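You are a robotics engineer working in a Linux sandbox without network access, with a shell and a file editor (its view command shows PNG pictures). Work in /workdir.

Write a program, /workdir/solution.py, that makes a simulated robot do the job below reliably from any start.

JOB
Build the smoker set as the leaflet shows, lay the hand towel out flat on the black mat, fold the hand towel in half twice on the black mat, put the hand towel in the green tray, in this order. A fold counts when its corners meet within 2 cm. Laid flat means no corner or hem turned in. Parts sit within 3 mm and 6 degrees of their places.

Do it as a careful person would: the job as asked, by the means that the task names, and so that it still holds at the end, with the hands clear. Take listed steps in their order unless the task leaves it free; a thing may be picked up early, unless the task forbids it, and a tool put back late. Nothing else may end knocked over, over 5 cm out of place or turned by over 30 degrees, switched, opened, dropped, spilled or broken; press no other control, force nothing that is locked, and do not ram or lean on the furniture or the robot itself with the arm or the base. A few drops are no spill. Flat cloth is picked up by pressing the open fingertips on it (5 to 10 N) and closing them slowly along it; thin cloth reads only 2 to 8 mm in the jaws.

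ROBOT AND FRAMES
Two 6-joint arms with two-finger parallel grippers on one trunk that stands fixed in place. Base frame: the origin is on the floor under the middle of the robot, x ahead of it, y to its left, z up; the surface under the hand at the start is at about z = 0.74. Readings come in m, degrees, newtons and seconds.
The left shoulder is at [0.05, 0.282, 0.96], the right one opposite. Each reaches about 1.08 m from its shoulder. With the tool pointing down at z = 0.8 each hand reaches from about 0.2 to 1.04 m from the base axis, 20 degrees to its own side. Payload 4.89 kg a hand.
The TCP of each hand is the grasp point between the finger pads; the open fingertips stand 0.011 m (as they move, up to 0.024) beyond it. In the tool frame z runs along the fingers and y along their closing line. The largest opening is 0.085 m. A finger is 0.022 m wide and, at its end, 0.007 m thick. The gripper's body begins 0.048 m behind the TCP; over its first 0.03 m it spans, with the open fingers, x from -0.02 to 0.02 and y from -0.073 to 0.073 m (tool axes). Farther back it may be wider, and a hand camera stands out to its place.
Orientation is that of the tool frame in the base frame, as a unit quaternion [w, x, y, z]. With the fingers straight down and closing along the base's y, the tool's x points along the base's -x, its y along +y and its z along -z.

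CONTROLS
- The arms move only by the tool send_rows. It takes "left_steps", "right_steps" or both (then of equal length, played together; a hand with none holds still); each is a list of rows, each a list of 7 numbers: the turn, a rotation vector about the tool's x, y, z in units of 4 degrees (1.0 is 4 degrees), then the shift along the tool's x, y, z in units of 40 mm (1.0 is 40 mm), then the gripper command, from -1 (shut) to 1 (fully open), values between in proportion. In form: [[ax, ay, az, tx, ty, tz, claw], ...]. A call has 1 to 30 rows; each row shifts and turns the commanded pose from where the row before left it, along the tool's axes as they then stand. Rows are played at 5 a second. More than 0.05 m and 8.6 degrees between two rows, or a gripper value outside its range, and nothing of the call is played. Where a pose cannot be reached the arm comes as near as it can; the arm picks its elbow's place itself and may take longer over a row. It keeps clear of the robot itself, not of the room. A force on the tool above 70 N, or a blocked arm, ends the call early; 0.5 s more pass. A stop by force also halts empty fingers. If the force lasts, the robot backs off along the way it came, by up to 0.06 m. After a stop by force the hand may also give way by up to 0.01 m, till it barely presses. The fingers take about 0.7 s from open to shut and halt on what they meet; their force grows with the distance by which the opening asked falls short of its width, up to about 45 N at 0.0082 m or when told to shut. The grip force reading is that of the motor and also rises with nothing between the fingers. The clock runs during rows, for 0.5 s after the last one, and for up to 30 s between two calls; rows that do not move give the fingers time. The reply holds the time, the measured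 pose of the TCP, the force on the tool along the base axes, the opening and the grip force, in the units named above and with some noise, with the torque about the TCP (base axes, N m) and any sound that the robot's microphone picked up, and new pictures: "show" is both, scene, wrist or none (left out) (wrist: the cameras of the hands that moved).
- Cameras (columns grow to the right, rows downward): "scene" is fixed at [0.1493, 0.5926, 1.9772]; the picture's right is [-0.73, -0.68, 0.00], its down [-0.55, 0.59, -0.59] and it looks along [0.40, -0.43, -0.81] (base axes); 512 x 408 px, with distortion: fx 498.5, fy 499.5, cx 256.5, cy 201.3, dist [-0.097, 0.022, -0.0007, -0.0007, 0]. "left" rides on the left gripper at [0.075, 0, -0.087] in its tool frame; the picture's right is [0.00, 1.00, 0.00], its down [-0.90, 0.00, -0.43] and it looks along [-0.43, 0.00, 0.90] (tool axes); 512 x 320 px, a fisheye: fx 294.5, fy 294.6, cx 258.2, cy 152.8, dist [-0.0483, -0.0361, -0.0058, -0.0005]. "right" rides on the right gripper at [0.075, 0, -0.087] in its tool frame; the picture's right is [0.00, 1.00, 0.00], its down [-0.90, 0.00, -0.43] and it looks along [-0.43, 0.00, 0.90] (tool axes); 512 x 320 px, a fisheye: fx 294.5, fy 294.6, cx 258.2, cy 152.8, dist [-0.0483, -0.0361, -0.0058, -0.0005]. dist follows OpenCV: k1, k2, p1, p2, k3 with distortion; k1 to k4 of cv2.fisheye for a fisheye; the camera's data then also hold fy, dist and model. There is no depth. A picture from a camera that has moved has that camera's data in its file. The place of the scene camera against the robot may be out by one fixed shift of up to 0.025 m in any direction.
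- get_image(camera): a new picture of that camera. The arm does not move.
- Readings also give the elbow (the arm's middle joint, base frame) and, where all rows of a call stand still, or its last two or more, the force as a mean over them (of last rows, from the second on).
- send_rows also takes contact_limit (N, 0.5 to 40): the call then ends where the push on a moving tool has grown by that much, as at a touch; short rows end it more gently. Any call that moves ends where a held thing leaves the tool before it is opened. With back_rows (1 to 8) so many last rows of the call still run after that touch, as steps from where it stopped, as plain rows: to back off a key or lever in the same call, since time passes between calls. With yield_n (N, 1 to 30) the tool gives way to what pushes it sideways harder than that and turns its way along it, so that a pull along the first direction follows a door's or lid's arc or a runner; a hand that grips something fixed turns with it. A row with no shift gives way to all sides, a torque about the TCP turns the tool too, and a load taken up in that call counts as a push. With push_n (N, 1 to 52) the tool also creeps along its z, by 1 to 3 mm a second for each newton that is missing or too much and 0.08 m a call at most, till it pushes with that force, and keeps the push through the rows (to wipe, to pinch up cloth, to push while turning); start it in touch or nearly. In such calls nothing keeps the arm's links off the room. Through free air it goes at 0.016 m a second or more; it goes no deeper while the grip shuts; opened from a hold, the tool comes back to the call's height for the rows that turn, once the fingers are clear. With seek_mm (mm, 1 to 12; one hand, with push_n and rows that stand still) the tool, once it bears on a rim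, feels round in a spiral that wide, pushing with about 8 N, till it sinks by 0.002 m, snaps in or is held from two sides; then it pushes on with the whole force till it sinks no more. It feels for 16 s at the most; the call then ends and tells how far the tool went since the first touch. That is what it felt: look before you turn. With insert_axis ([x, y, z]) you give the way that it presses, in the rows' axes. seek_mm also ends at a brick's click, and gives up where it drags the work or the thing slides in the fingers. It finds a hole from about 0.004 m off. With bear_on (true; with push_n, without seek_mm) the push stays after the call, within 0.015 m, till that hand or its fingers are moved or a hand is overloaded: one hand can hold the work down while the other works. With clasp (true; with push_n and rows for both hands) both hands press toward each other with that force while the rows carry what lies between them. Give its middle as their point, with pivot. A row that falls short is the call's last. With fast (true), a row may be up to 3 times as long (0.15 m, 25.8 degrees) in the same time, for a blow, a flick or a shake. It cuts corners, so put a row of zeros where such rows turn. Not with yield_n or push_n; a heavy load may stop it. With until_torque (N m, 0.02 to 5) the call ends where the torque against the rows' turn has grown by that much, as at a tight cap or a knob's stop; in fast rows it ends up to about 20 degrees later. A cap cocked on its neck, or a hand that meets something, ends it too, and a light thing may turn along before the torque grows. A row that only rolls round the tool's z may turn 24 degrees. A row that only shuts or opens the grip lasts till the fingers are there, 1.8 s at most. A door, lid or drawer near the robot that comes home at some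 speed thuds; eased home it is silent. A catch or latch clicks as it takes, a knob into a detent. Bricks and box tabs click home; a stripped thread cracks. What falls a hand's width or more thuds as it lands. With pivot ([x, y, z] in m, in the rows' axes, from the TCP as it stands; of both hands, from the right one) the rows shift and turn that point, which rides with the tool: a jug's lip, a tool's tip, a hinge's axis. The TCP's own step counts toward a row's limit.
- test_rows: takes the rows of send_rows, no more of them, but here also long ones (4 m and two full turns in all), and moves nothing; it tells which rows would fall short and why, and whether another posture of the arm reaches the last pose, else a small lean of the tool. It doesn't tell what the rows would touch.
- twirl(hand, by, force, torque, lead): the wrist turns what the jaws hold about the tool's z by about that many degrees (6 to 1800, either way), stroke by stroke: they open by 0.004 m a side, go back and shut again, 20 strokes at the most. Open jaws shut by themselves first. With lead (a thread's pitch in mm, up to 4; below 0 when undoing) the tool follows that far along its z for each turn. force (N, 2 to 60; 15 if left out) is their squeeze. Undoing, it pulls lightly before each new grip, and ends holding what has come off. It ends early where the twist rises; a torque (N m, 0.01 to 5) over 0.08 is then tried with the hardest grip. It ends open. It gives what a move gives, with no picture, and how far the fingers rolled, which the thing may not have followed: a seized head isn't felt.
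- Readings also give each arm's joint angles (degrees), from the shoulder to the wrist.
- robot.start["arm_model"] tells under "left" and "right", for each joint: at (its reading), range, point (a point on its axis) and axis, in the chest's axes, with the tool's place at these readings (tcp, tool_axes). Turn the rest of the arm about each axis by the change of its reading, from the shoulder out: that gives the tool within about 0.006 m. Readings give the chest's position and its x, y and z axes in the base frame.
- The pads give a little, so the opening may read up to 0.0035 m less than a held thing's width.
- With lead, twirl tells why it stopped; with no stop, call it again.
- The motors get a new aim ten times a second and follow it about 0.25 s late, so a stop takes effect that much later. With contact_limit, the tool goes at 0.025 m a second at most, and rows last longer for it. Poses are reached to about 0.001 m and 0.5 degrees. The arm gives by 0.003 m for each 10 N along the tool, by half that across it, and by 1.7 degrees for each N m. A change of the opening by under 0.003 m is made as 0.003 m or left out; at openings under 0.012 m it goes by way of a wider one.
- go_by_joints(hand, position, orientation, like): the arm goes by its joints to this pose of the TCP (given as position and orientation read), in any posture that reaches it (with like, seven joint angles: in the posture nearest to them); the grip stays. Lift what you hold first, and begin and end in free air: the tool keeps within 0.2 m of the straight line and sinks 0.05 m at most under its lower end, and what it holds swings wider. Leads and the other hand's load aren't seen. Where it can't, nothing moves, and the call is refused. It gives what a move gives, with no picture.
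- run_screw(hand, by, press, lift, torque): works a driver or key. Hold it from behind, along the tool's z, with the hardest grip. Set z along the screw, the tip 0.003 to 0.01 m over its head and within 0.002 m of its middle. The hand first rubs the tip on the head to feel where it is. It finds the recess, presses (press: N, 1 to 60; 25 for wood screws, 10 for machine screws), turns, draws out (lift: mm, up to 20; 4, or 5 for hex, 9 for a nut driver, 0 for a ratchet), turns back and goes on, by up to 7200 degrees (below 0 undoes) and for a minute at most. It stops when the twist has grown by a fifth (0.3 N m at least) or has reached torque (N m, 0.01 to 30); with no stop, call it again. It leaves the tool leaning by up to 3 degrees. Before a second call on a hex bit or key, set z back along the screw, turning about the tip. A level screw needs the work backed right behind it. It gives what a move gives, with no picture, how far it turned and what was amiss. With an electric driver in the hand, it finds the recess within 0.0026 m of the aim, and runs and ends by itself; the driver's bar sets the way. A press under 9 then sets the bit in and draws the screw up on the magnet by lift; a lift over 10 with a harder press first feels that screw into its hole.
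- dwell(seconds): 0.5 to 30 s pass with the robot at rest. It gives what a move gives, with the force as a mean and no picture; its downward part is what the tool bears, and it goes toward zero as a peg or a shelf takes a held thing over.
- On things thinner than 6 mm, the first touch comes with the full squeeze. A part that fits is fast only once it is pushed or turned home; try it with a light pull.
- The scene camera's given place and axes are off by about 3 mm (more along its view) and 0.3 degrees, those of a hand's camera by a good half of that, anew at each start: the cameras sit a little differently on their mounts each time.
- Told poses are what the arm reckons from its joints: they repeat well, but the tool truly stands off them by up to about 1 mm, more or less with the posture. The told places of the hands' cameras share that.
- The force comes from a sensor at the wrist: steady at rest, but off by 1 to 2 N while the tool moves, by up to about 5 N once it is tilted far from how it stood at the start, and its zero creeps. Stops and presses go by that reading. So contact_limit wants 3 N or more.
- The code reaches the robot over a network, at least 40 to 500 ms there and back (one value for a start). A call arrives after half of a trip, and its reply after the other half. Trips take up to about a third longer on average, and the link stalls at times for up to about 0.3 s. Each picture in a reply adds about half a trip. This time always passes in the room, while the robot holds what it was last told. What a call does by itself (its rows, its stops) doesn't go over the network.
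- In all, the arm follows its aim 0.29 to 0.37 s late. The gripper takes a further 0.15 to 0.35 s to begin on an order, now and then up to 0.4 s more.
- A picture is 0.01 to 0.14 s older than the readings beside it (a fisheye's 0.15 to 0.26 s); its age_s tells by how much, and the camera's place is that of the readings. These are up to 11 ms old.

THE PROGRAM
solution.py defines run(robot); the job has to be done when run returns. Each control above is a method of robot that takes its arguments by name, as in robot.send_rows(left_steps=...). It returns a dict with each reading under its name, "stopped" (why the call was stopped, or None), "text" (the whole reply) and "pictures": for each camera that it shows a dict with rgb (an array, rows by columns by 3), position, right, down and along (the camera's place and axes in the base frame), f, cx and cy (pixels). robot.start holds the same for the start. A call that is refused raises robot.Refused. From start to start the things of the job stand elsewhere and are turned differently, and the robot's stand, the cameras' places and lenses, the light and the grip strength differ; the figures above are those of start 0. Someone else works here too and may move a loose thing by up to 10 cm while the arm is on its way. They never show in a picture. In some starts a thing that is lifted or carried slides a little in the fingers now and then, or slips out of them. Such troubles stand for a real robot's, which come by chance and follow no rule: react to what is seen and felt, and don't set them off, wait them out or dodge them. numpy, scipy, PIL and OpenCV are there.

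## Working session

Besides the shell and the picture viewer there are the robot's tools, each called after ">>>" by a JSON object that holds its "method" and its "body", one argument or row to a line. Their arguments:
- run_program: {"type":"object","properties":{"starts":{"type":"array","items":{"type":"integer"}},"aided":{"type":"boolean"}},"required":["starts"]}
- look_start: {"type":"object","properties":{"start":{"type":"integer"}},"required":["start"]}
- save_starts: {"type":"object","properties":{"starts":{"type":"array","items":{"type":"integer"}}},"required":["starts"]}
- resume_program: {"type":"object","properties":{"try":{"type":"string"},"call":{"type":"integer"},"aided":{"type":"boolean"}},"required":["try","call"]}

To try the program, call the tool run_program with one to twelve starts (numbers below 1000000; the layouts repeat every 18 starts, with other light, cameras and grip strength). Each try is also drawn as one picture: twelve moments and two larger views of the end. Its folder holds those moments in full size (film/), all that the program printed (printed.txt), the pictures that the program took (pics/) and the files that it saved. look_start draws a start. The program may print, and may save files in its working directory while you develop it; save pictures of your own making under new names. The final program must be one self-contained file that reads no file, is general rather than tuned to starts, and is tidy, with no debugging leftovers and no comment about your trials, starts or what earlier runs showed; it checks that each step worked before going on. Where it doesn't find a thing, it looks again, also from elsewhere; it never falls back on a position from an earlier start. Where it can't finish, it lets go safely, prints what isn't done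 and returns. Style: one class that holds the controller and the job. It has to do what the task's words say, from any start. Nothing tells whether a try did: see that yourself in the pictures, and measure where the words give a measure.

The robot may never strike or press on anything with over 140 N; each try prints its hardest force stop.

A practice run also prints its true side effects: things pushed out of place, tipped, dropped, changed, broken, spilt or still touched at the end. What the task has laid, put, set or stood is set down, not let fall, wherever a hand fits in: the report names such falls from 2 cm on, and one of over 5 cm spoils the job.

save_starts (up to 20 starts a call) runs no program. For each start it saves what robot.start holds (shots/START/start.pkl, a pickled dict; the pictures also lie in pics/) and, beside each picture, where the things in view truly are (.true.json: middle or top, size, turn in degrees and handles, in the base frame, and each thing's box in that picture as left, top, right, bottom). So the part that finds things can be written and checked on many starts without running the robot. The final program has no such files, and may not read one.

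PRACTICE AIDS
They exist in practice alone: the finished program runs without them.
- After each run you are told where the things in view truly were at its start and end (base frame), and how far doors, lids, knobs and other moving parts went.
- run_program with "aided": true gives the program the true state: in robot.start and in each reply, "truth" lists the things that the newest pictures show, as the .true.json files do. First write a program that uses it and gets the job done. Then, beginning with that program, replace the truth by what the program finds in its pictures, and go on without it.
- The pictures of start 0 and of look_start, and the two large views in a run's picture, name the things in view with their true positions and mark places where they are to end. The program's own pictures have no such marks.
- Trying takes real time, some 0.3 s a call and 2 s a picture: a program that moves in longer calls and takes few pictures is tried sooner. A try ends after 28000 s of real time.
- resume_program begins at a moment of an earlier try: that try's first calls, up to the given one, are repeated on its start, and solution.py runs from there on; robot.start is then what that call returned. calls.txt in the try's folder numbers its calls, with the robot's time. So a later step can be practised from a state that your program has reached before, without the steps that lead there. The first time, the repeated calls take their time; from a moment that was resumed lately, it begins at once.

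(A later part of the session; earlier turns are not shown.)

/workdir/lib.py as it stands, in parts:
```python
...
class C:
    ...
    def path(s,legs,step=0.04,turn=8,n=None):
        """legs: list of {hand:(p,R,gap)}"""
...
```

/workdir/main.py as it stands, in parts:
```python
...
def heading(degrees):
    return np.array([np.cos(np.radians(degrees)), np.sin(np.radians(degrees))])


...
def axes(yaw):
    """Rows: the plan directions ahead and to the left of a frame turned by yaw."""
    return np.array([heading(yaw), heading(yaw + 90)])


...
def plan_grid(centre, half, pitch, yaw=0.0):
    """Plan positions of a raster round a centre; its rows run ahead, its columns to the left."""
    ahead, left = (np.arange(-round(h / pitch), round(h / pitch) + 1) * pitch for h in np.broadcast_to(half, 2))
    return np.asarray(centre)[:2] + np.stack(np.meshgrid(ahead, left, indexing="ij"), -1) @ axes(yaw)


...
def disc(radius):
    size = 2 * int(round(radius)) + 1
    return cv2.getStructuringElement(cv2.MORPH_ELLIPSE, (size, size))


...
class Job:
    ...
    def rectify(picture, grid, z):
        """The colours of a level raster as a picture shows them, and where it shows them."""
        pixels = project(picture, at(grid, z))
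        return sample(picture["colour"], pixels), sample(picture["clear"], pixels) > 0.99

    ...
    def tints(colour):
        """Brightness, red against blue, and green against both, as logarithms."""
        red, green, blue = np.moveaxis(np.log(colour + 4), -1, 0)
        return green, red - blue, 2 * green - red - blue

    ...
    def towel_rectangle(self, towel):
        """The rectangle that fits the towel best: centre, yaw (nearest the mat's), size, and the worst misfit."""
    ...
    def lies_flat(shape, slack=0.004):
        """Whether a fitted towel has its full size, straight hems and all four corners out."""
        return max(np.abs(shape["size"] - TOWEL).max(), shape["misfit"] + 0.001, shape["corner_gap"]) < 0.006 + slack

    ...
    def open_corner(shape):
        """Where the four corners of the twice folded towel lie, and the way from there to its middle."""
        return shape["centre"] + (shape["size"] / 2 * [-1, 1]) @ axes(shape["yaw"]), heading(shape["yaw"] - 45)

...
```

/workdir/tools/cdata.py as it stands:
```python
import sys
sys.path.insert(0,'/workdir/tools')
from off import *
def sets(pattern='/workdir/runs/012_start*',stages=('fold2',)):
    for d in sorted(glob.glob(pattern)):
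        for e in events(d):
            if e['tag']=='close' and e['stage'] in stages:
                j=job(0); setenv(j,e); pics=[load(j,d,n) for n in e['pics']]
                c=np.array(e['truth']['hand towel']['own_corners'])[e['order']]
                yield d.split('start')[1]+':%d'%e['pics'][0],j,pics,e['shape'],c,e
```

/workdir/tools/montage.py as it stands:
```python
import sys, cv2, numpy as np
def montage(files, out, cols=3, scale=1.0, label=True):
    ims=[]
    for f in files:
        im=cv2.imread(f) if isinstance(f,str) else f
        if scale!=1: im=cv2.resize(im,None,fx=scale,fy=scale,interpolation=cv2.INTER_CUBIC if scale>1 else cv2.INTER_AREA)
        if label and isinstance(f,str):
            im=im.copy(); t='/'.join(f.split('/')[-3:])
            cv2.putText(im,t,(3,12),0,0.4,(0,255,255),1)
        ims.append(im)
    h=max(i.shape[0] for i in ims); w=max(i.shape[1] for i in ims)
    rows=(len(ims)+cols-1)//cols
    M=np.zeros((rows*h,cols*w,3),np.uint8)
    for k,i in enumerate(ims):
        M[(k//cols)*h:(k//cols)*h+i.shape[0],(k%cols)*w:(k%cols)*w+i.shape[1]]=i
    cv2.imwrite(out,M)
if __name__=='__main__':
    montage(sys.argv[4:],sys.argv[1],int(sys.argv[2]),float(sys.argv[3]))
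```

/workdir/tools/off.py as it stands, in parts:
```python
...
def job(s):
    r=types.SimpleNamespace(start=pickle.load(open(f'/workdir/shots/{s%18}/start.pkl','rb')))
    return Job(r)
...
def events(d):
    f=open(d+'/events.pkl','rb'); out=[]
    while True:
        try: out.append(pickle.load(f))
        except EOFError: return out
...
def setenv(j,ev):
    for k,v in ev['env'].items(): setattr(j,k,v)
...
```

```bash
cd /workdir; cat > /tmp/x5.py <<'E'
import sys; sys.path.insert(0,'/workdir/tools')
from cdata import *
def corner_points(self,picture,corner,own,height,dbg=None):
    pitch=0.0005
    local=plan_grid([0.02,0.02],0.045,pitch)
    grid=corner+local@own
    colour,seen=self.rectify(picture,grid,self.table+height)
    light,_,green=self.tints(colour)
    inner=seen&(local.min(-1)>0.015)
    cloth=(light>np.median(light[inner])-0.8)&(green<0.3)&seen
    labels=ndimage.label(cv2.morphologyEx(cloth.astype(np.uint8),cv2.MORPH_OPEN,disc(2)))[0]
    cloth=labels==np.bincount(labels[inner]).argmax()
    level=np.log(colour+12)
    fine=cv2.GaussianBlur(level,(0,0),S1)-K*cv2.GaussianBlur(level,(0,0),S2)
    slope=np.sqrt(sum(np.gradient(fine,axis=a)**2 for a in(0,1)).mean(-1))
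    rough=np.clip(slope/max(FLOOR,MULT*np.median(slope[inner]))-1,0,1)*seen+(~cloth&seen)
    patch=plan_grid([0,0],LEN,pitch)
    wedge=((patch.min(-1)>=0.1*patch.max(-1))&(np.linalg.norm(patch,axis=-1)<LEN))/(0.002+np.linalg.norm(patch,axis=-1))
    cover=cv2.filter2D(rough.astype(np.float32),-1,(wedge/wedge.sum()).astype(np.float32),borderType=cv2.BORDER_CONSTANT)
    ok=(cover<COV)&cloth
    if not ok.any(): return None
    top=local[ok][local[ok].sum(-1).argmin()]-OFF
    tips=[local[cloth][(local[cloth]@heading(a)).argmin()] for a in(22,68)]
    if dbg is not None: dbg.append((rough,ok,local))
    return corner+np.array([top,*tips])@own
S1,S2,K,FLOOR,MULT,LEN,COV,OFF=1.0,6,1,0.003,3,0.035,0.03,0.0
if __name__=='__main__':
  for stages in(('fold2',),('move','tray')):
    ims=[]; E=[]
    for name,j,pics,sh,c,e in sets(stages=stages):
        corner,inw=j.open_corner(sh); A=axes(sh['yaw']); own=A*[[1],[-1]]; dbg=[]
        P=corner_points(j,pics[2],corner,own,0.02,dbg)
        if P is None: print(name,'none'); continue
        L=(c[:,:2]-corner)@own.T; M=(P-corner)@own.T
        tt=[L[(L@heading(a)).argmin()] for a in(22,68)]
        E.append(np.r_[M[0]-L[3],M[1]-tt[0],M[2]-tt[1]]*1000)
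        rough,ok,local=dbg[0]; im=cv2.cvtColor(np.clip(rough*255,0,255).astype(np.uint8),cv2.COLOR_GRAY2BGR); im[ok,0]=120
        for q,colr in zip(L,((255,0,0),(0,200,0),(0,200,255),(0,0,255))):
            r=(q-local[0,0])/0.0005; cv2.circle(im,(int(r[1]),int(r[0])),2,colr,-1)
        for q in M: r=(q-local[0,0])/0.0005; cv2.drawMarker(im,(int(r[1]),int(r[0])),(255,0,255),cv2.MARKER_CROSS,7)
        cv2.putText(im,name,(100,175),0,0.45,(0,255,255),1); ims.append(im)
    E=np.array(E); print(np.median(E,0).round(1),E.std(0).round(1)); print((E[:,:2]-E[:,4:]).round().astype(int).tolist())
    while len(ims)%9: ims.append(0*im)
    cv2.imwrite('/tmp/a%d.png'%len(stages),np.vstack([np.hstack(ims[i:i+9]) for i in range(0,len(ims),9)]))
E
python3 /tmp/x5.py; python3 -c "
import cv2,numpy as np
cv2.imwrite('/tmp/a.png',np.vstack([cv2.imread('/tmp/a%d.png'%i) for i in(1,2)]))"
```

```text
[ 2.3  1.9 -1.3  0.5 -0.8 -0.8] [ 7.3 17.   2.2  2.4  1.8  1.5]
[[3, 3], [0, 5], [2, 1], [1, 1], [1, 1], [5, 2], [0, 2], [-2, 1], [3, 5], [4, 4], [5, 2], [5, 1], [7, 1], [5, 1], [3, 3], [0, 3], [0, 3], [2, 2], [4, 2], [3, 1], [1, 3], [5, 0], [3, 7], [3, 4], [1, 4], [7, 0], [4, 6], [0, 3], [0, 2], [-32, -93], [9, 3]]
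[ 2.4  1.5 -1.5  0.8 -0.7 -0.6] [4.7 2.4 2.1 1.7 2.8 1.4]
[[2, 4], [3, 2], [1, 4], [1, 3], [6, 1], [5, -1], [-6, 2], [4, 6], [0, 5], [3, 4], [1, 3], [2, 2], [8, 5], [4, 1], [4, -1], [7, 4], [2, 4], [4, 1], [-2, 0], [2, 3], [0, 2], [4, 5], [3, 1], [15, -3], [4, 1], [17, 2], [6, 6], [5, 5], [7, 0], [6, 4], [-1, 2], [1, 3], [8, 4]]
```

View /tmp/a.png

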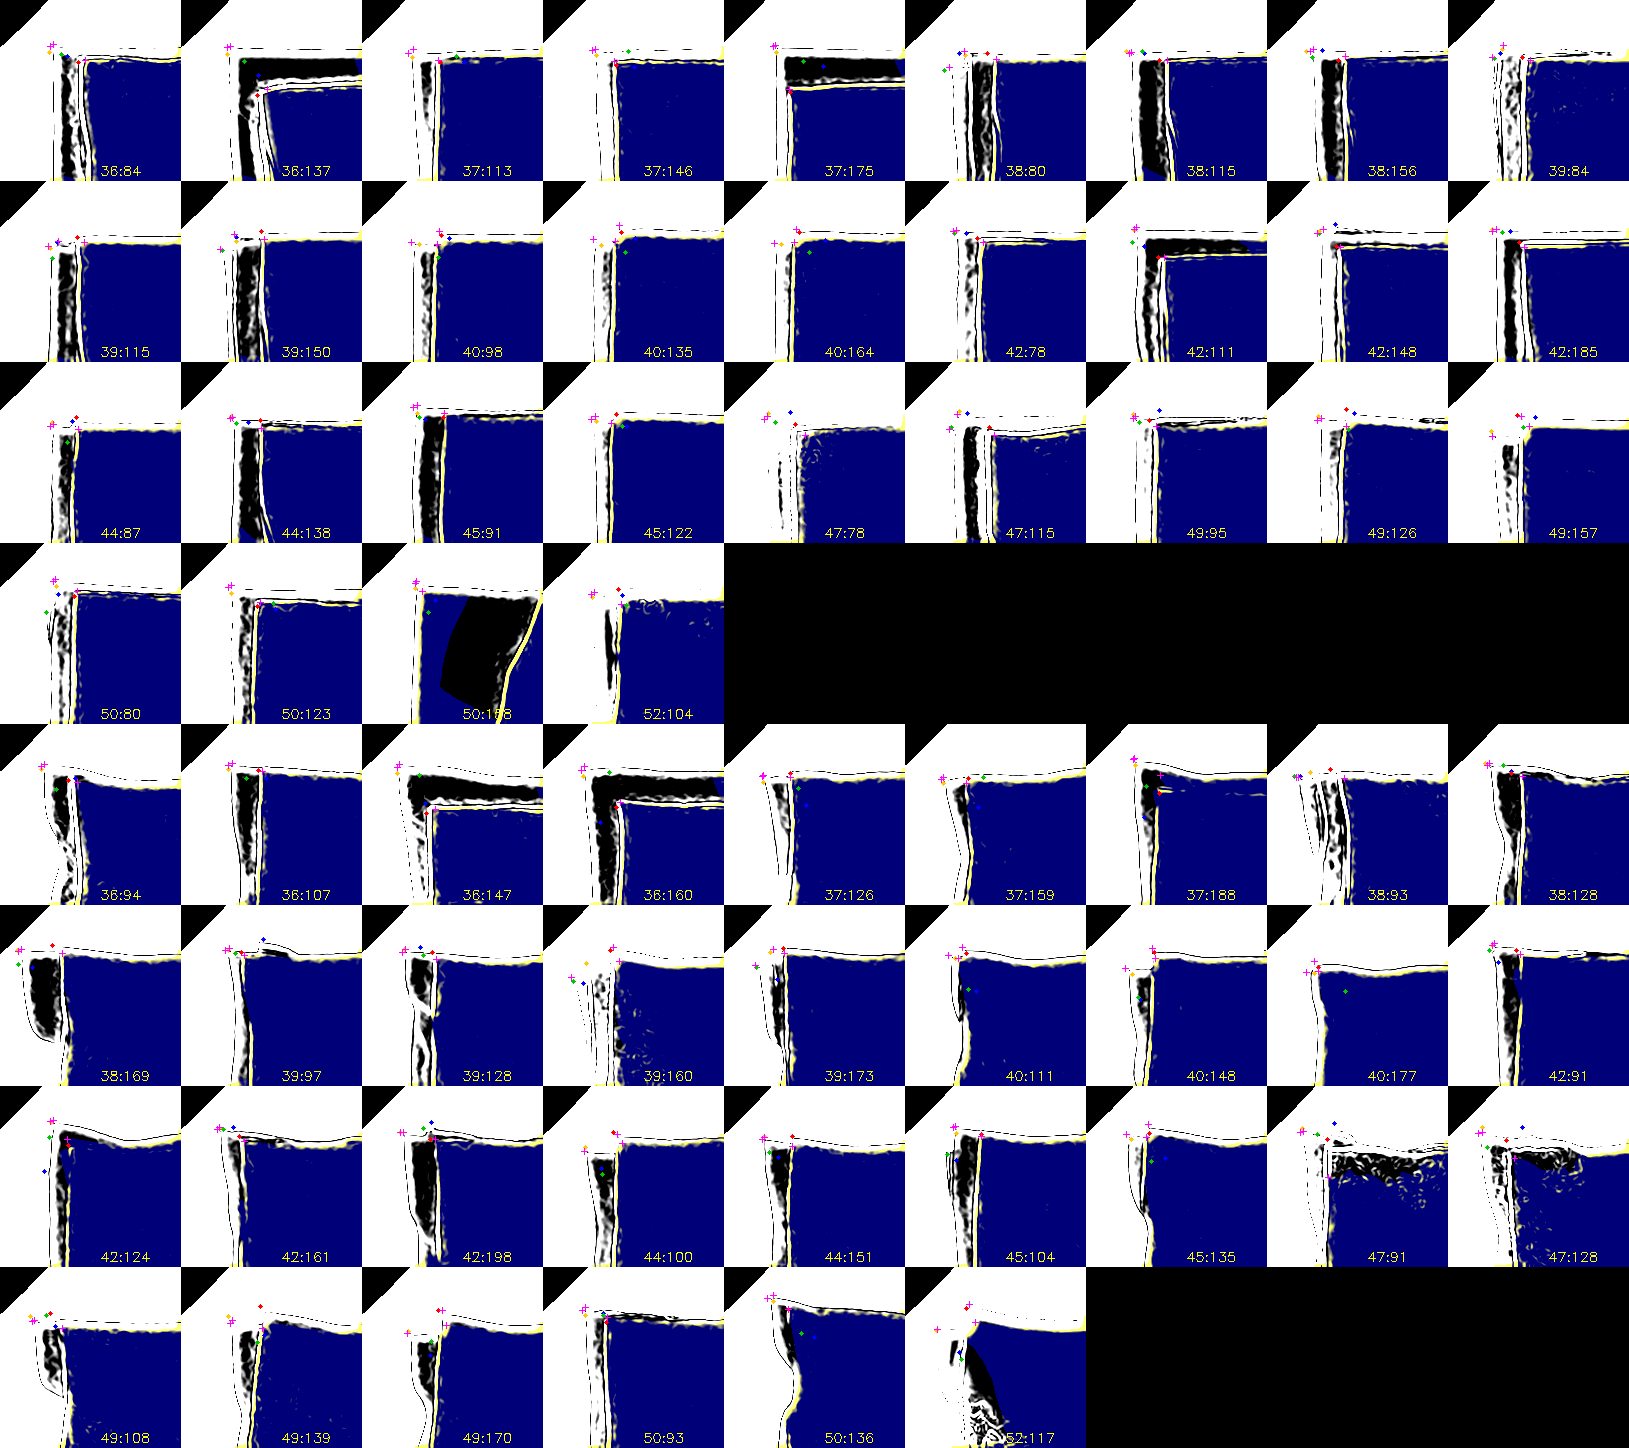

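```bash
cd /workdir; python3 - <<'E'
s=open('/tmp/x5.py').read()
a=s.index("    level=np.log(colour+12)"); b=s.index("    patch=")
s=s[:a]+'''    rough=~cloth
    for axis,blur in enumerate(((S1,S2,0),(S2,S1,0))):
        slope=np.linalg.norm(np.gradient(ndimage.gaussian_filter(np.log(colour+12),blur),axis=axis),axis=-1)
        ridge=slope-ndimage.minimum_filter1d(slope,13,axis)
        rough|=(slope==ndimage.maximum_filter1d(slope,5,axis))&(ridge>max(FLOOR,MULT*np.median(ridge[inner])))
    rough=ndimage.binary_dilation(rough)&seen
'''+s[b:]
s=s.replace("S1,S2,K,FLOOR,MULT,LEN,COV,OFF=1.0,6,1,0.003,3,0.035,0.03,0.0","S1,S2,K,FLOOR,MULT,LEN,COV,OFF=[float(x) for x in sys.argv[1:]] or (1.0,3,1,0.005,4,0.045,0.02,0.0)")
open('/tmp/x5.py','w').write(s)
E
python3 /tmp/x5.py 1 3 1 0.008 6 0.045 0.02 0;python3 /tmp/x5.py; python3 -c "
import cv2,numpy as np
cv2.imwrite('/tmp/a.png',np.vstack([cv2.imread('/tmp/a%d.png'%i) for i in(1,2)]))"
```

```text
[ 0.1  0.7 -1.3  0.5 -0.8 -0.8] [ 8.2 17.8  2.2  2.4  1.8  1.5]
[[2, 6], [8, 5], [0, 1], [1, 1], [1, 1], [1, 2], [0, 2], [-1, 1], [0, 19], [0, 1], [0, 2], [1, 3], [3, 4], [5, 1], [2, 2], [2, 3], [3, 3], [1, 2], [0, 2], [1, 1], [1, 3], [0, 2], [1, 2], [7, 1], [0, 3], [1, 0], [16, 2], [0, 2], [0, 1], [-36, -96], [7, 2]]
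[ 0.1  1.3 -1.5  0.8 -0.7 -0.6] [6.9 3.8 2.1 1.7 2.8 1.4]
[[-1, 3], [9, 2], [0, 2], [0, 3], [1, 1], [0, 0], [2, -1], [6, 6], [-1, 4], [-1, 4], [0, 3], [-2, 2], [4, 11], [0, 1], [0, 1], [2, 6], [-1, 0], [4, 2], [2, 4], [1, 2], [0, 3], [0, 1], [-1, 1], [11, -3], [0, 2], [27, 2], [22, 18], [2, 7], [1, 3], [1, 1], [-1, 3], [0, 3], [2, 1]]
[13.6  8.7 -1.3  0.5 -0.8 -0.8] [23.  29.9  2.2  2.4  1.8  1.5]
[[28, 4], [17, 6], [42, 2], [37, 3], [-20, 53], [29, 3], [30, 7], [57, -14], [36, 3], [0, 35], [34, 2], [0, 45], [3, 46], [-1, 51], [40, 1], [-13, 53], [-10, 53], [0, 36], [16, 26], [4, 36], [1, 40], [0, 51], [-1, 13], [55, -17], [32, 11], [52, -3], [33, 5], [44, 2], [-7, 51], [-24, -98], [11, 2]]
[ 3.1 34.6 -1.5  0.8 -0.7 -0.6] [19.9 21.   2.1  1.7  2.8  1.4]
[[62, -10], [2, 50], [47, -7], [-17, 53], [5, 1], [-1, 34], [4, 36], [0, 54], [2, 35], [5, 38], [-2, 59], [0, 27], [6, 49], [3, 45], [4, 33], [4, 43], [38, 3], [51, 0], [5, 38], [-2, 59], [17, 17], [2, 35], [62, -11], [14, 38], [5, 43], [32, 8], [0, 46], [15, 35], [5, 31], [4, 17], [48, 4], [3, 52], [3, 0]]
```

View /tmp/a.png

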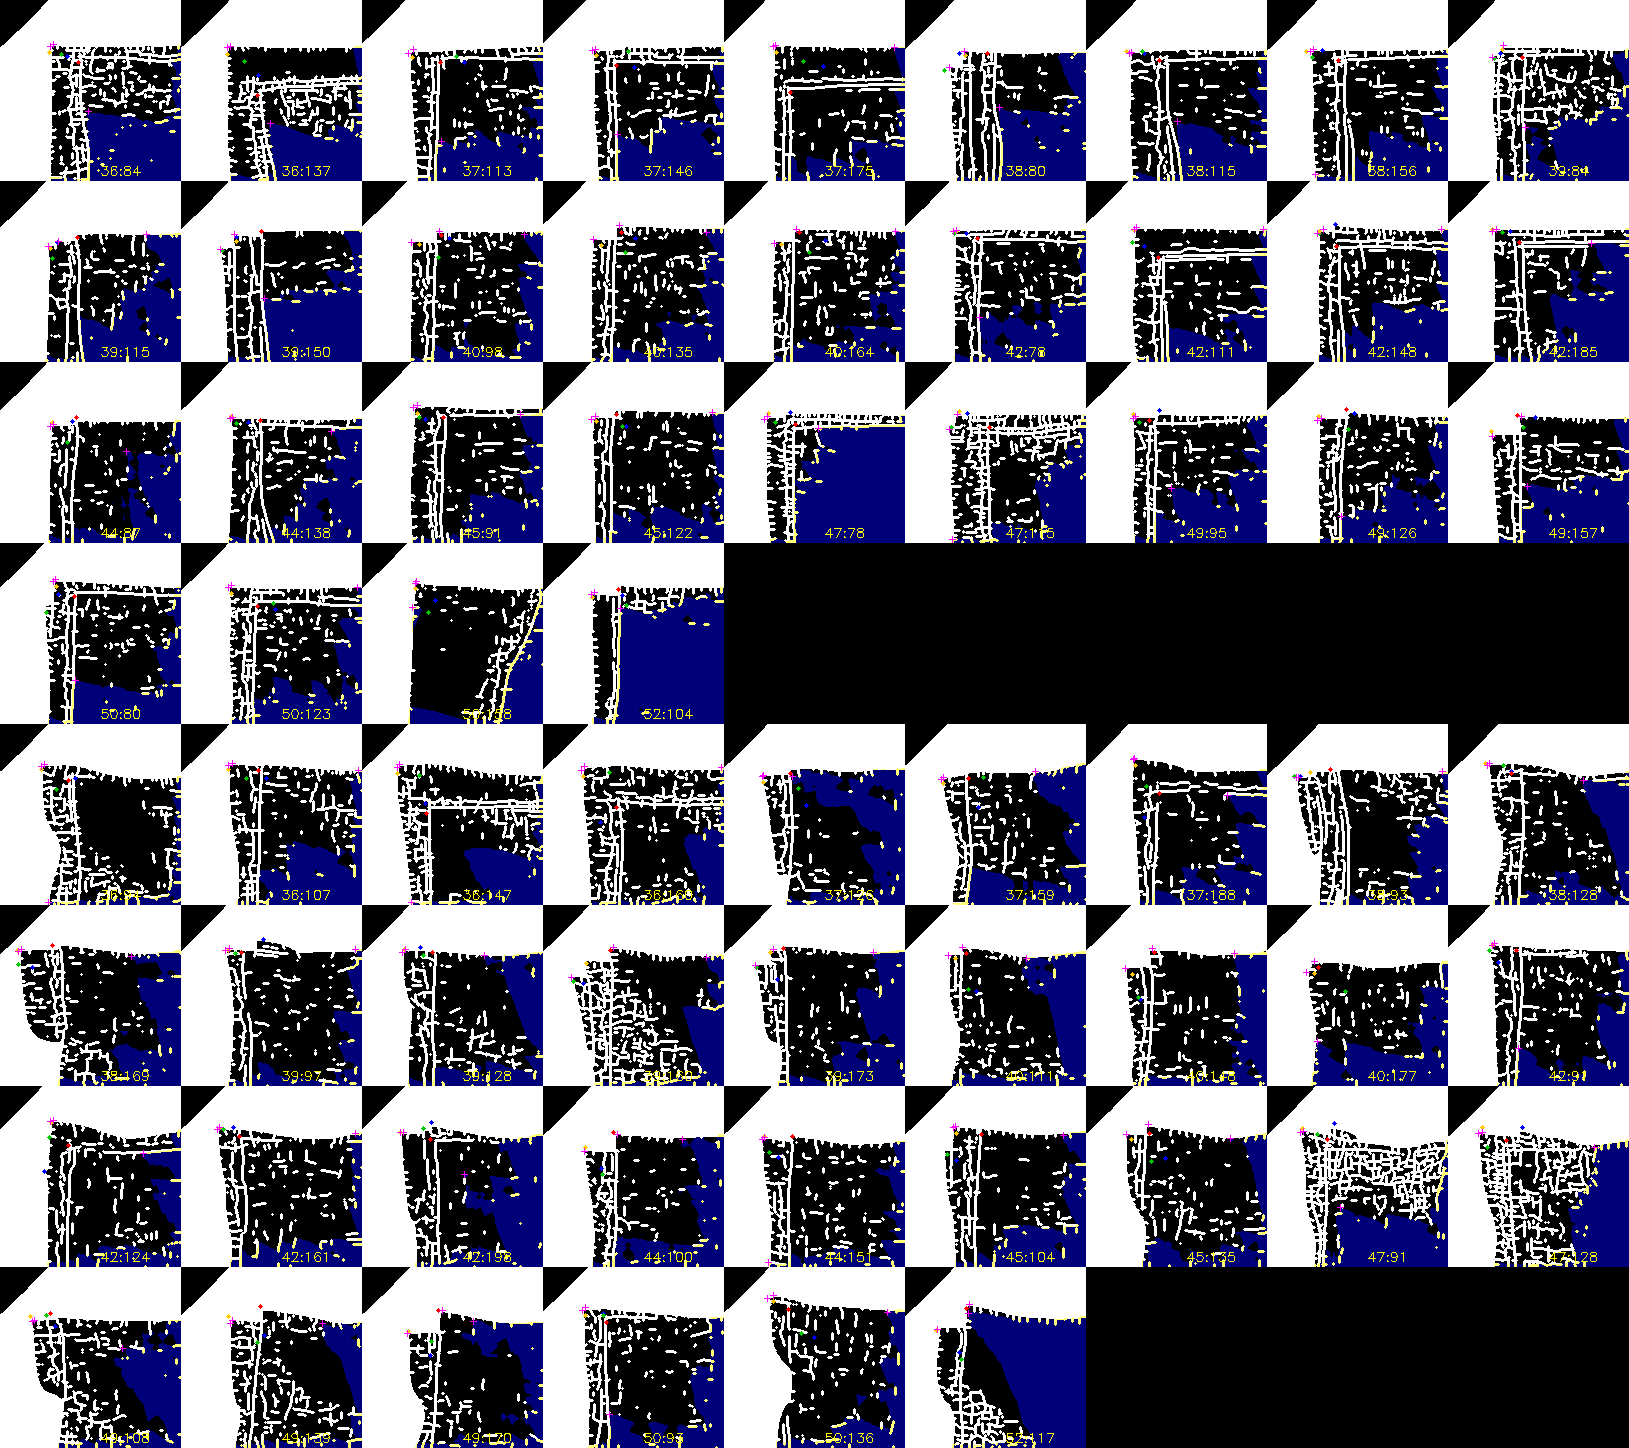

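```bash
cd /workdir; cat > /tmp/x6.py <<'E'
import sys; sys.path.insert(0,'/workdir/tools'); sys.path.insert(0,'/tmp')
from cdata import *
import x5,itertools
D=[]
for name,j,pics,sh,c,e in sets(stages=('fold2','move','tray')):
    if name in('50:158','40:177'): continue
    corner,inw=j.open_corner(sh); own=axes(sh['yaw'])*[[1],[-1]]; D.append((name,j,pics[2],corner,own,(c[:,:2]-corner)@own.T,e['stage']))
for S2,FL,MU,LEN,COV in itertools.product((3,5),(0.008,0.011,0.015),(0,),(0.025,0.04),(0.02,0.035)):
    x5.S1,x5.S2,x5.FLOOR,x5.MULT,x5.LEN,x5.COV=1,S2,FL,MU,LEN,COV; E=[]
    for name,j,p,corner,own,L,st in D:
        M=(x5.corner_points(j,p,corner,own,0.02)-corner)@own.T; tt=L[(L@heading(68)).argmin()]
        E.append(((M[0]-L[3])-(M[2]-tt))*1000)
    E=np.array(E); m=np.median(E,0); r=np.linalg.norm(E-m,axis=1)
    print(S2,FL,LEN,COV,m.round(1),'med %.1f'%np.median(r),[(D[i][0],E[i].round().astype(int).tolist()) for i in np.flatnonzero(r>5)][:6],(r>5).sum())
E
python3 /tmp/x6.py | tr -d "'"
```

```text
3 0.008 0.025 0.02 [ 1.8 48. ] med 15.0 [(36:84, [-5, 50]), (36:94, [0, 3]), (36:137, [16, 6]), (36:147, [1, 2]), (36:160, [-17, 54]), (37:113, [45, 1])] 57
3 0.008 0.025 0.035 [ 1.8 45.7] med 18.3 [(36:84, [28, 4]), (36:94, [-1, 3]), (36:137, [11, 5]), (36:147, [0, 2]), (36:160, [-17, 53]), (37:113, [44, 0])] 57
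3 0.008 0.04 0.02 [ 1.8 47.4] med 16.3 [(36:84, [34, 8]), (36:94, [0, 3]), (36:137, [16, 6]), (36:147, [4, 2]), (36:160, [-17, 53]), (37:113, [44, 0])] 57
3 0.008 0.04 0.035 [ 1.6 46.4] med 14.1 [(36:84, [28, 4]), (36:94, [-1, 3]), (36:137, [13, 6]), (36:147, [1, 2]), (36:160, [-17, 53]), (37:113, [40, 3])] 55
3 0.011 0.025 0.02 [4.3 7.1] med 34.3 [(36:84, [25, 3]), (36:94, [-1, 3]), (36:107, [2, 51]), (36:137, [1, 3]), (36:147, [0, 2]), (36:160, [13, 4])] 60
3 0.011 0.025 0.035 [3.9 3.5] med 28.8 [(36:84, [22, 2]), (36:107, [2, 50]), (36:160, [12, 4]), (37:159, [0, 32]), (37:188, [4, 37]), (38:80, [1, 41])] 48
3 0.011 0.04 0.02 [ 3.3 11.3] med 35.3 [(36:84, [22, 2]), (36:94, [-1, 3]), (36:107, [2, 50]), (36:137, [1, 4]), (36:147, [0, 2]), (36:160, [-17, 53])] 61
3 0.011 0.04 0.035 [2.9 8.4] med 31.3 [(36:84, [13, 2]), (36:94, [-1, 3]), (36:107, [2, 50]), (36:137, [0, 2]), (36:147, [0, 1]), (36:160, [-15, 51])] 60
3 0.015 0.025 0.02 [1.7 3.3] med 4.8 [(36:107, [25, 13]), (37:188, [13, 1]), (38:80, [24, 3]), (38:93, [13, 7]), (38:115, [17, 4]), (38:128, [1, 21])] 31
3 0.015 0.025 0.035 [1.8 2.1] med 3.1 [(36:107, [13, 2]), (36:137, [-21, -15]), (37:188, [12, 0]), (38:80, [3, 13]), (38:93, [5, 6]), (38:115, [11, 3])] 27
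3 0.015 0.04 0.02 [2.1 3.1] med 7.9 [(36:107, [34, 14]), (37:188, [5, 31]), (38:80, [29, 3]), (38:93, [13, 7]), (38:115, [23, 7]), (38:128, [3, 25])] 33
3 0.015 0.04 0.035 [1.2 2.6] med 3.2 [(36:107, [27, 13]), (37:188, [12, 1]), (38:80, [22, 2]), (38:93, [7, 6]), (38:115, [17, 5]), (38:128, [0, 12])] 24
5 0.008 0.025 0.02 [ 3.5 14.3] med 40.4 [(36:84, [25, 3]), (36:94, [0, 3]), (36:107, [2, 51]), (36:137, [9, 4]), (36:147, [0, 2]), (36:160, [-17, 54])] 61
5 0.008 0.025 0.035 [5.4 8.6] med 41.0 [(36:84, [25, 3]), (36:94, [0, 3]), (36:107, [2, 50]), (36:137, [7, 3]), (36:147, [0, 2]), (36:160, [-17, 53])] 58
5 0.008 0.04 0.02 [ 3.4 31.8] med 27.5 [(36:84, [25, 3]), (36:94, [0, 3]), (36:107, [2, 50]), (36:137, [9, 5]), (36:147, [0, 2]), (36:160, [-17, 53])] 62
5 0.008 0.04 0.035 [ 4.2 14.5] med 36.6 [(36:84, [25, 3]), (36:94, [-1, 3]), (36:107, [2, 50]), (36:137, [5, 5]), (36:147, [0, 2]), (36:160, [-17, 53])] 61
5 0.011 0.025 0.02 [4.  5.9] med 13.1 [(36:94, [0, 3]), (36:107, [2, 51]), (36:147, [0, 2]), (36:160, [11, 4]), (37:113, [0, 1]), (37:126, [4, 1])] 50
5 0.011 0.025 0.035 [2.7 4.1] med 10.4 [(36:107, [27, 14]), (37:159, [-1, 12]), (37:188, [14, 0]), (38:80, [1, 27]), (38:93, [13, 6]), (38:115, [27, 6])] 37
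5 0.011 0.04 0.02 [3.5 6. ] med 20.3 [(36:84, [11, 2]), (36:107, [2, 50]), (36:147, [0, 2]), (36:160, [13, 4]), (37:113, [0, 1]), (37:126, [5, 1])] 53
5 0.011 0.04 0.035 [2.4 4.3] med 15.5 [(36:107, [2, 49]), (37:159, [-1, 12]), (37:188, [3, 34]), (38:80, [1, 30]), (38:93, [14, 6]), (38:115, [27, 6])] 43
5 0.015 0.025 0.02 [1.8 2.4] med 2.4 [(36:107, [13, 2]), (38:80, [2, 8]), (38:115, [11, 3]), (38:156, [11, 1]), (39:115, [17, 2]), (42:124, [15, 1])] 16
5 0.015 0.025 0.035 [0.6 2. ] med 1.8 [(36:107, [12, 2]), (36:137, [-21, -15]), (39:115, [2, 11]), (39:128, [6, 2]), (44:138, [2, 32]), (45:104, [14, 1])] 9
5 0.015 0.04 0.02 [1.5 2.4] med 2.2 [(36:107, [18, 1]), (38:93, [6, 6]), (38:115, [11, 4]), (38:156, [12, 2]), (39:115, [0, 15]), (39:128, [0, 15])] 14
5 0.015 0.04 0.035 [0.4 1.8] med 1.6 [(36:107, [13, 2]), (39:128, [6, 3]), (44:87, [0, 8]), (44:138, [2, 32]), (45:91, [14, 3]), (45:104, [14, -1])] 8
```

```bash
cd /workdir; python3 - <<'E'
s=open('/tmp/x5.py').read()
a=s.index("    rough=~cloth"); b=s.index("    patch=")
s=s[:a]+'''    rough=(~cloth).astype(float)
    for axis,blur in enumerate(((S1,S2),(S2,S1))):
        slope=np.abs(np.gradient(ndimage.gaussian_filter(np.log(colour+12).mean(-1),blur),axis=axis))
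        ridge=(slope-ndimage.minimum_filter1d(slope,13,axis))*(slope==ndimage.maximum_filter1d(slope,5,axis))
        rough=np.maximum(rough,np.clip(ridge/(FLOOR+MULT*np.percentile(slope[inner],75))-1,0,1))
    rough=ndimage.maximum_filter(rough,3)*seen
'''+s[b:]
open('/tmp/x5.py','w').write(s)
s=open('/tmp/x6.py').read()
s=s.replace("(3,5),(0.008,0.011,0.015),(0,),(0.025,0.04),(0.02,0.035)","(3,5),(0.002,0.004),(0,1,2),(0.04,),(0.02,0.035)").replace("print(S2,FL,","print(S2,FL,MU,").replace("[:6]","[:4]")
open('/tmp/x6.py','w').write(s)
E
python3 /tmp/x6.py | tr -d "'"
```

```text
3 0.002 0 0.04 0.02 [ 1.8 50.2] med 11.8 [(36:84, [-5, 49]), (36:94, [63, -10]), (36:137, [21, 7]), (36:147, [47, -7])] 53
3 0.002 0 0.04 0.035 [ 1.8 49.6] med 11.4 [(36:84, [-5, 49]), (36:94, [62, -10]), (36:137, [18, 7]), (36:147, [47, -7])] 51
3 0.002 1 0.04 0.02 [6.3 6.6] med 26.9 [(36:84, [21, 2]), (36:94, [0, 3]), (36:107, [2, 50]), (36:147, [0, 2])] 58
3 0.002 1 0.04 0.035 [3.6 5.4] med 18.7 [(36:84, [14, 2]), (36:94, [-1, 2]), (36:107, [23, 2]), (36:147, [0, 2])] 52
3 0.002 2 0.04 0.02 [0.2 1.8] med 1.2 [(42:124, [-5, 3]), (45:104, [11, -3]), (47:91, [18, 1]), (47:128, [16, 10])] 5
3 0.002 2 0.04 0.035 [-0.2  1.4] med 1.2 [(37:188, [-9, 6]), (42:124, [-6, 1]), (45:104, [11, -4]), (47:91, [17, 1])] 6
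3 0.004 0 0.04 0.02 [ 2.4 44.9] med 22.3 [(36:84, [27, 4]), (36:94, [0, 3]), (36:107, [2, 50]), (36:137, [12, 6])] 58
3 0.004 0 0.04 0.035 [ 3.3 25.5] med 29.5 [(36:84, [25, 3]), (36:94, [-1, 3]), (36:107, [2, 50]), (36:137, [8, 6])] 62
3 0.004 1 0.04 0.02 [1.5 2.1] med 1.7 [(36:107, [13, 2]), (38:156, [10, 2]), (39:84, [1, 10]), (44:138, [3, 15])] 10
3 0.004 1 0.04 0.035 [0.3 1.8] med 1.4 [(36:107, [9, 2]), (44:138, [1, 13]), (45:104, [11, -3]), (47:91, [17, 1])] 6
3 0.004 2 0.04 0.02 [-0.1  1.5] med 1.2 [(37:188, [-9, 6]), (42:124, [-6, 1]), (45:104, [11, -3]), (47:91, [16, 1])] 4
3 0.004 2 0.04 0.035 [-0.4  1.3] med 1.3 [(37:188, [-10, -1]), (42:124, [-6, -2]), (45:104, [11, -4]), (47:91, [4, 9])] 4
5 0.002 0 0.04 0.02 [ 1.8 49.7] med 12.3 [(36:84, [-5, 49]), (36:94, [62, -10]), (36:137, [-21, 49]), (36:147, [47, -7])] 56
5 0.002 0 0.04 0.035 [ 1.7 49.2] med 11.7 [(36:84, [-5, 49]), (36:94, [62, -10]), (36:137, [17, 7]), (36:147, [47, -7])] 53
5 0.002 1 0.04 0.02 [5.2 5.6] med 17.6 [(36:84, [16, 2]), (36:94, [0, 3]), (36:107, [20, 3]), (36:137, [0, 4])] 52
5 0.002 1 0.04 0.035 [3.2 4.2] med 6.0 [(36:107, [14, 2]), (37:159, [-1, 12]), (38:80, [3, 12]), (38:115, [16, 5])] 34
5 0.002 2 0.04 0.02 [0.3 1.9] med 1.3 [(42:124, [-5, 3]), (45:104, [11, -3]), (47:91, [17, 1]), (47:128, [13, 5])] 5
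5 0.002 2 0.04 0.035 [-0.2  1.5] med 1.3 [(37:188, [-9, 7]), (42:124, [-6, 1]), (45:104, [11, -4]), (47:91, [16, 1])] 5
5 0.004 0 0.04 0.02 [ 5.1 10.6] med 39.3 [(36:84, [24, 3]), (36:94, [0, 3]), (36:107, [2, 50]), (36:137, [3, 5])] 60
5 0.004 0 0.04 0.035 [4.6 8.4] med 30.9 [(36:84, [20, 3]), (36:94, [-1, 3]), (36:107, [2, 50]), (36:137, [0, 4])] 59
5 0.004 1 0.04 0.02 [0.6 1.8] med 1.7 [(36:107, [9, 2]), (40:135, [6, 1]), (44:138, [13, 1]), (45:104, [12, -3])] 7
5 0.004 1 0.04 0.035 [0.1 1.5] med 1.3 [(45:104, [11, -3]), (47:91, [16, 1])] 2
5 0.004 2 0.04 0.02 [-0.   1.8] med 1.3 [(37:188, [-10, 6]), (42:124, [-6, 0]), (45:104, [11, -4])] 3
5 0.004 2 0.04 0.035 [-0.4  1.3] med 1.4 [(37:188, [-11, -1]), (42:124, [-7, -1]), (45:104, [11, -4])] 3
```

```bash
cd /workdir; cat > /tmp/x7.py <<'E'
import sys; sys.path.insert(0,'/workdir/tools')
from off import *
R={}
for d in sorted(glob.glob('runs/012_start*')):
    j=job(0); last=None
    for e in events(d):
        if e['tag']!='towel' or e['towel'] is None: continue
        setenv(j,e); sh=j.towel_rectangle(e['towel']); tr=e['truth']['hand towel']
        if e['stage']=='lay' and last is not None:
            R.setdefault(str(e['v']),[]).append((last,tr['lies_open'],j.lies_flat(sh,0),j.lies_flat(sh),(tr['top_z']-.74)*1000,(max(c[2] for c in tr['own_corners'])-.74)*1000,*((sh['centre']-j.mat)@axes(j.mat_yaw).T*1000),sh['yaw']))
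        last=tr['lies_open']
for k,v in R.items():
    v=np.array(v,float); print(k,len(v))
    for lo,hi in((0,.6),(.6,.9),(.9,1.1)):
        w=v[(v[:,0]>=lo)&(v[:,0]<hi)]; print('  from',lo,len(w),'mean open %.2f strict %.2f loose %.2f'%tuple(w[:,1:4].mean(0)))
    w=v[v[:,3]>0]; print('  top',np.sort(w[:,4]).round().astype(int).tolist(),'pos',w[:,6:].mean(0).round(),w[:,6:].std(0).round())
E
python3 /tmp/x7.py; awk '/STEP lay/&&!f{f=1;print "parts rt",s;s=0} {if(match($0,/rt[0-9]+$/)){s+=substr($0,RSTART+2)}} END{print "towel rt",s}' runs/012_start42/log.txt;  awk '/BUILT/{print "parts rt",s,$2;s=0} {if(match($0,/rt[0-9]+$/)){s+=substr($0,RSTART+2)}} END{print "towel rt",s}' runs/012_start42/log.txt
```

```text
{'lay_bite': (0.03, 0.006, 0.0)} 66
  from 0 38 mean open 0.71 strict 0.21 loose 0.29
  from 0.6 16 mean open 0.88 strict 0.44 loose 0.56
  from 0.9 12 mean open 1.00 strict 0.83 loose 0.92
  top [9, 9, 9, 9, 10, 10, 10, 10, 10, 10, 11, 11, 12, 12, 12, 12, 12, 12, 12, 13, 13, 14, 15, 16, 16, 17, 17, 17, 17, 18, 20] pos [ 2. -2. -0.] [5. 7. 2.]
{'lay_bite': (0.04, 0.007, 1.0)} 48
  from 0 21 mean open 0.64 strict 0.00 loose 0.05
  from 0.6 17 mean open 0.90 strict 0.41 loose 0.53
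  from 0.9 10 mean open 0.99 strict 0.50 loose 0.80
  top [10, 10, 10, 10, 11, 11, 11, 12, 12, 13, 13, 13, 13, 14, 14, 15, 15, 15] pos [-3.  1.  1.] [5. 3. 1.]
parts rt 589
towel rt 4065
parts rt 579 384.7
towel rt 4075
```

```bash
cd /workdir && wc -l src/* dev.py solution.py && cat build.sh
```

```text
  214 src/00_head.py
  155 src/10_motion.py
  314 src/20_vision.py
  392 src/30_parts.py
  434 src/40_towel.py
    3 src/90_tail.py
   80 dev.py
   41 solution.py
 1633 total
#!/bin/bash
cd /workdir; cat src/*.py > main.py
```

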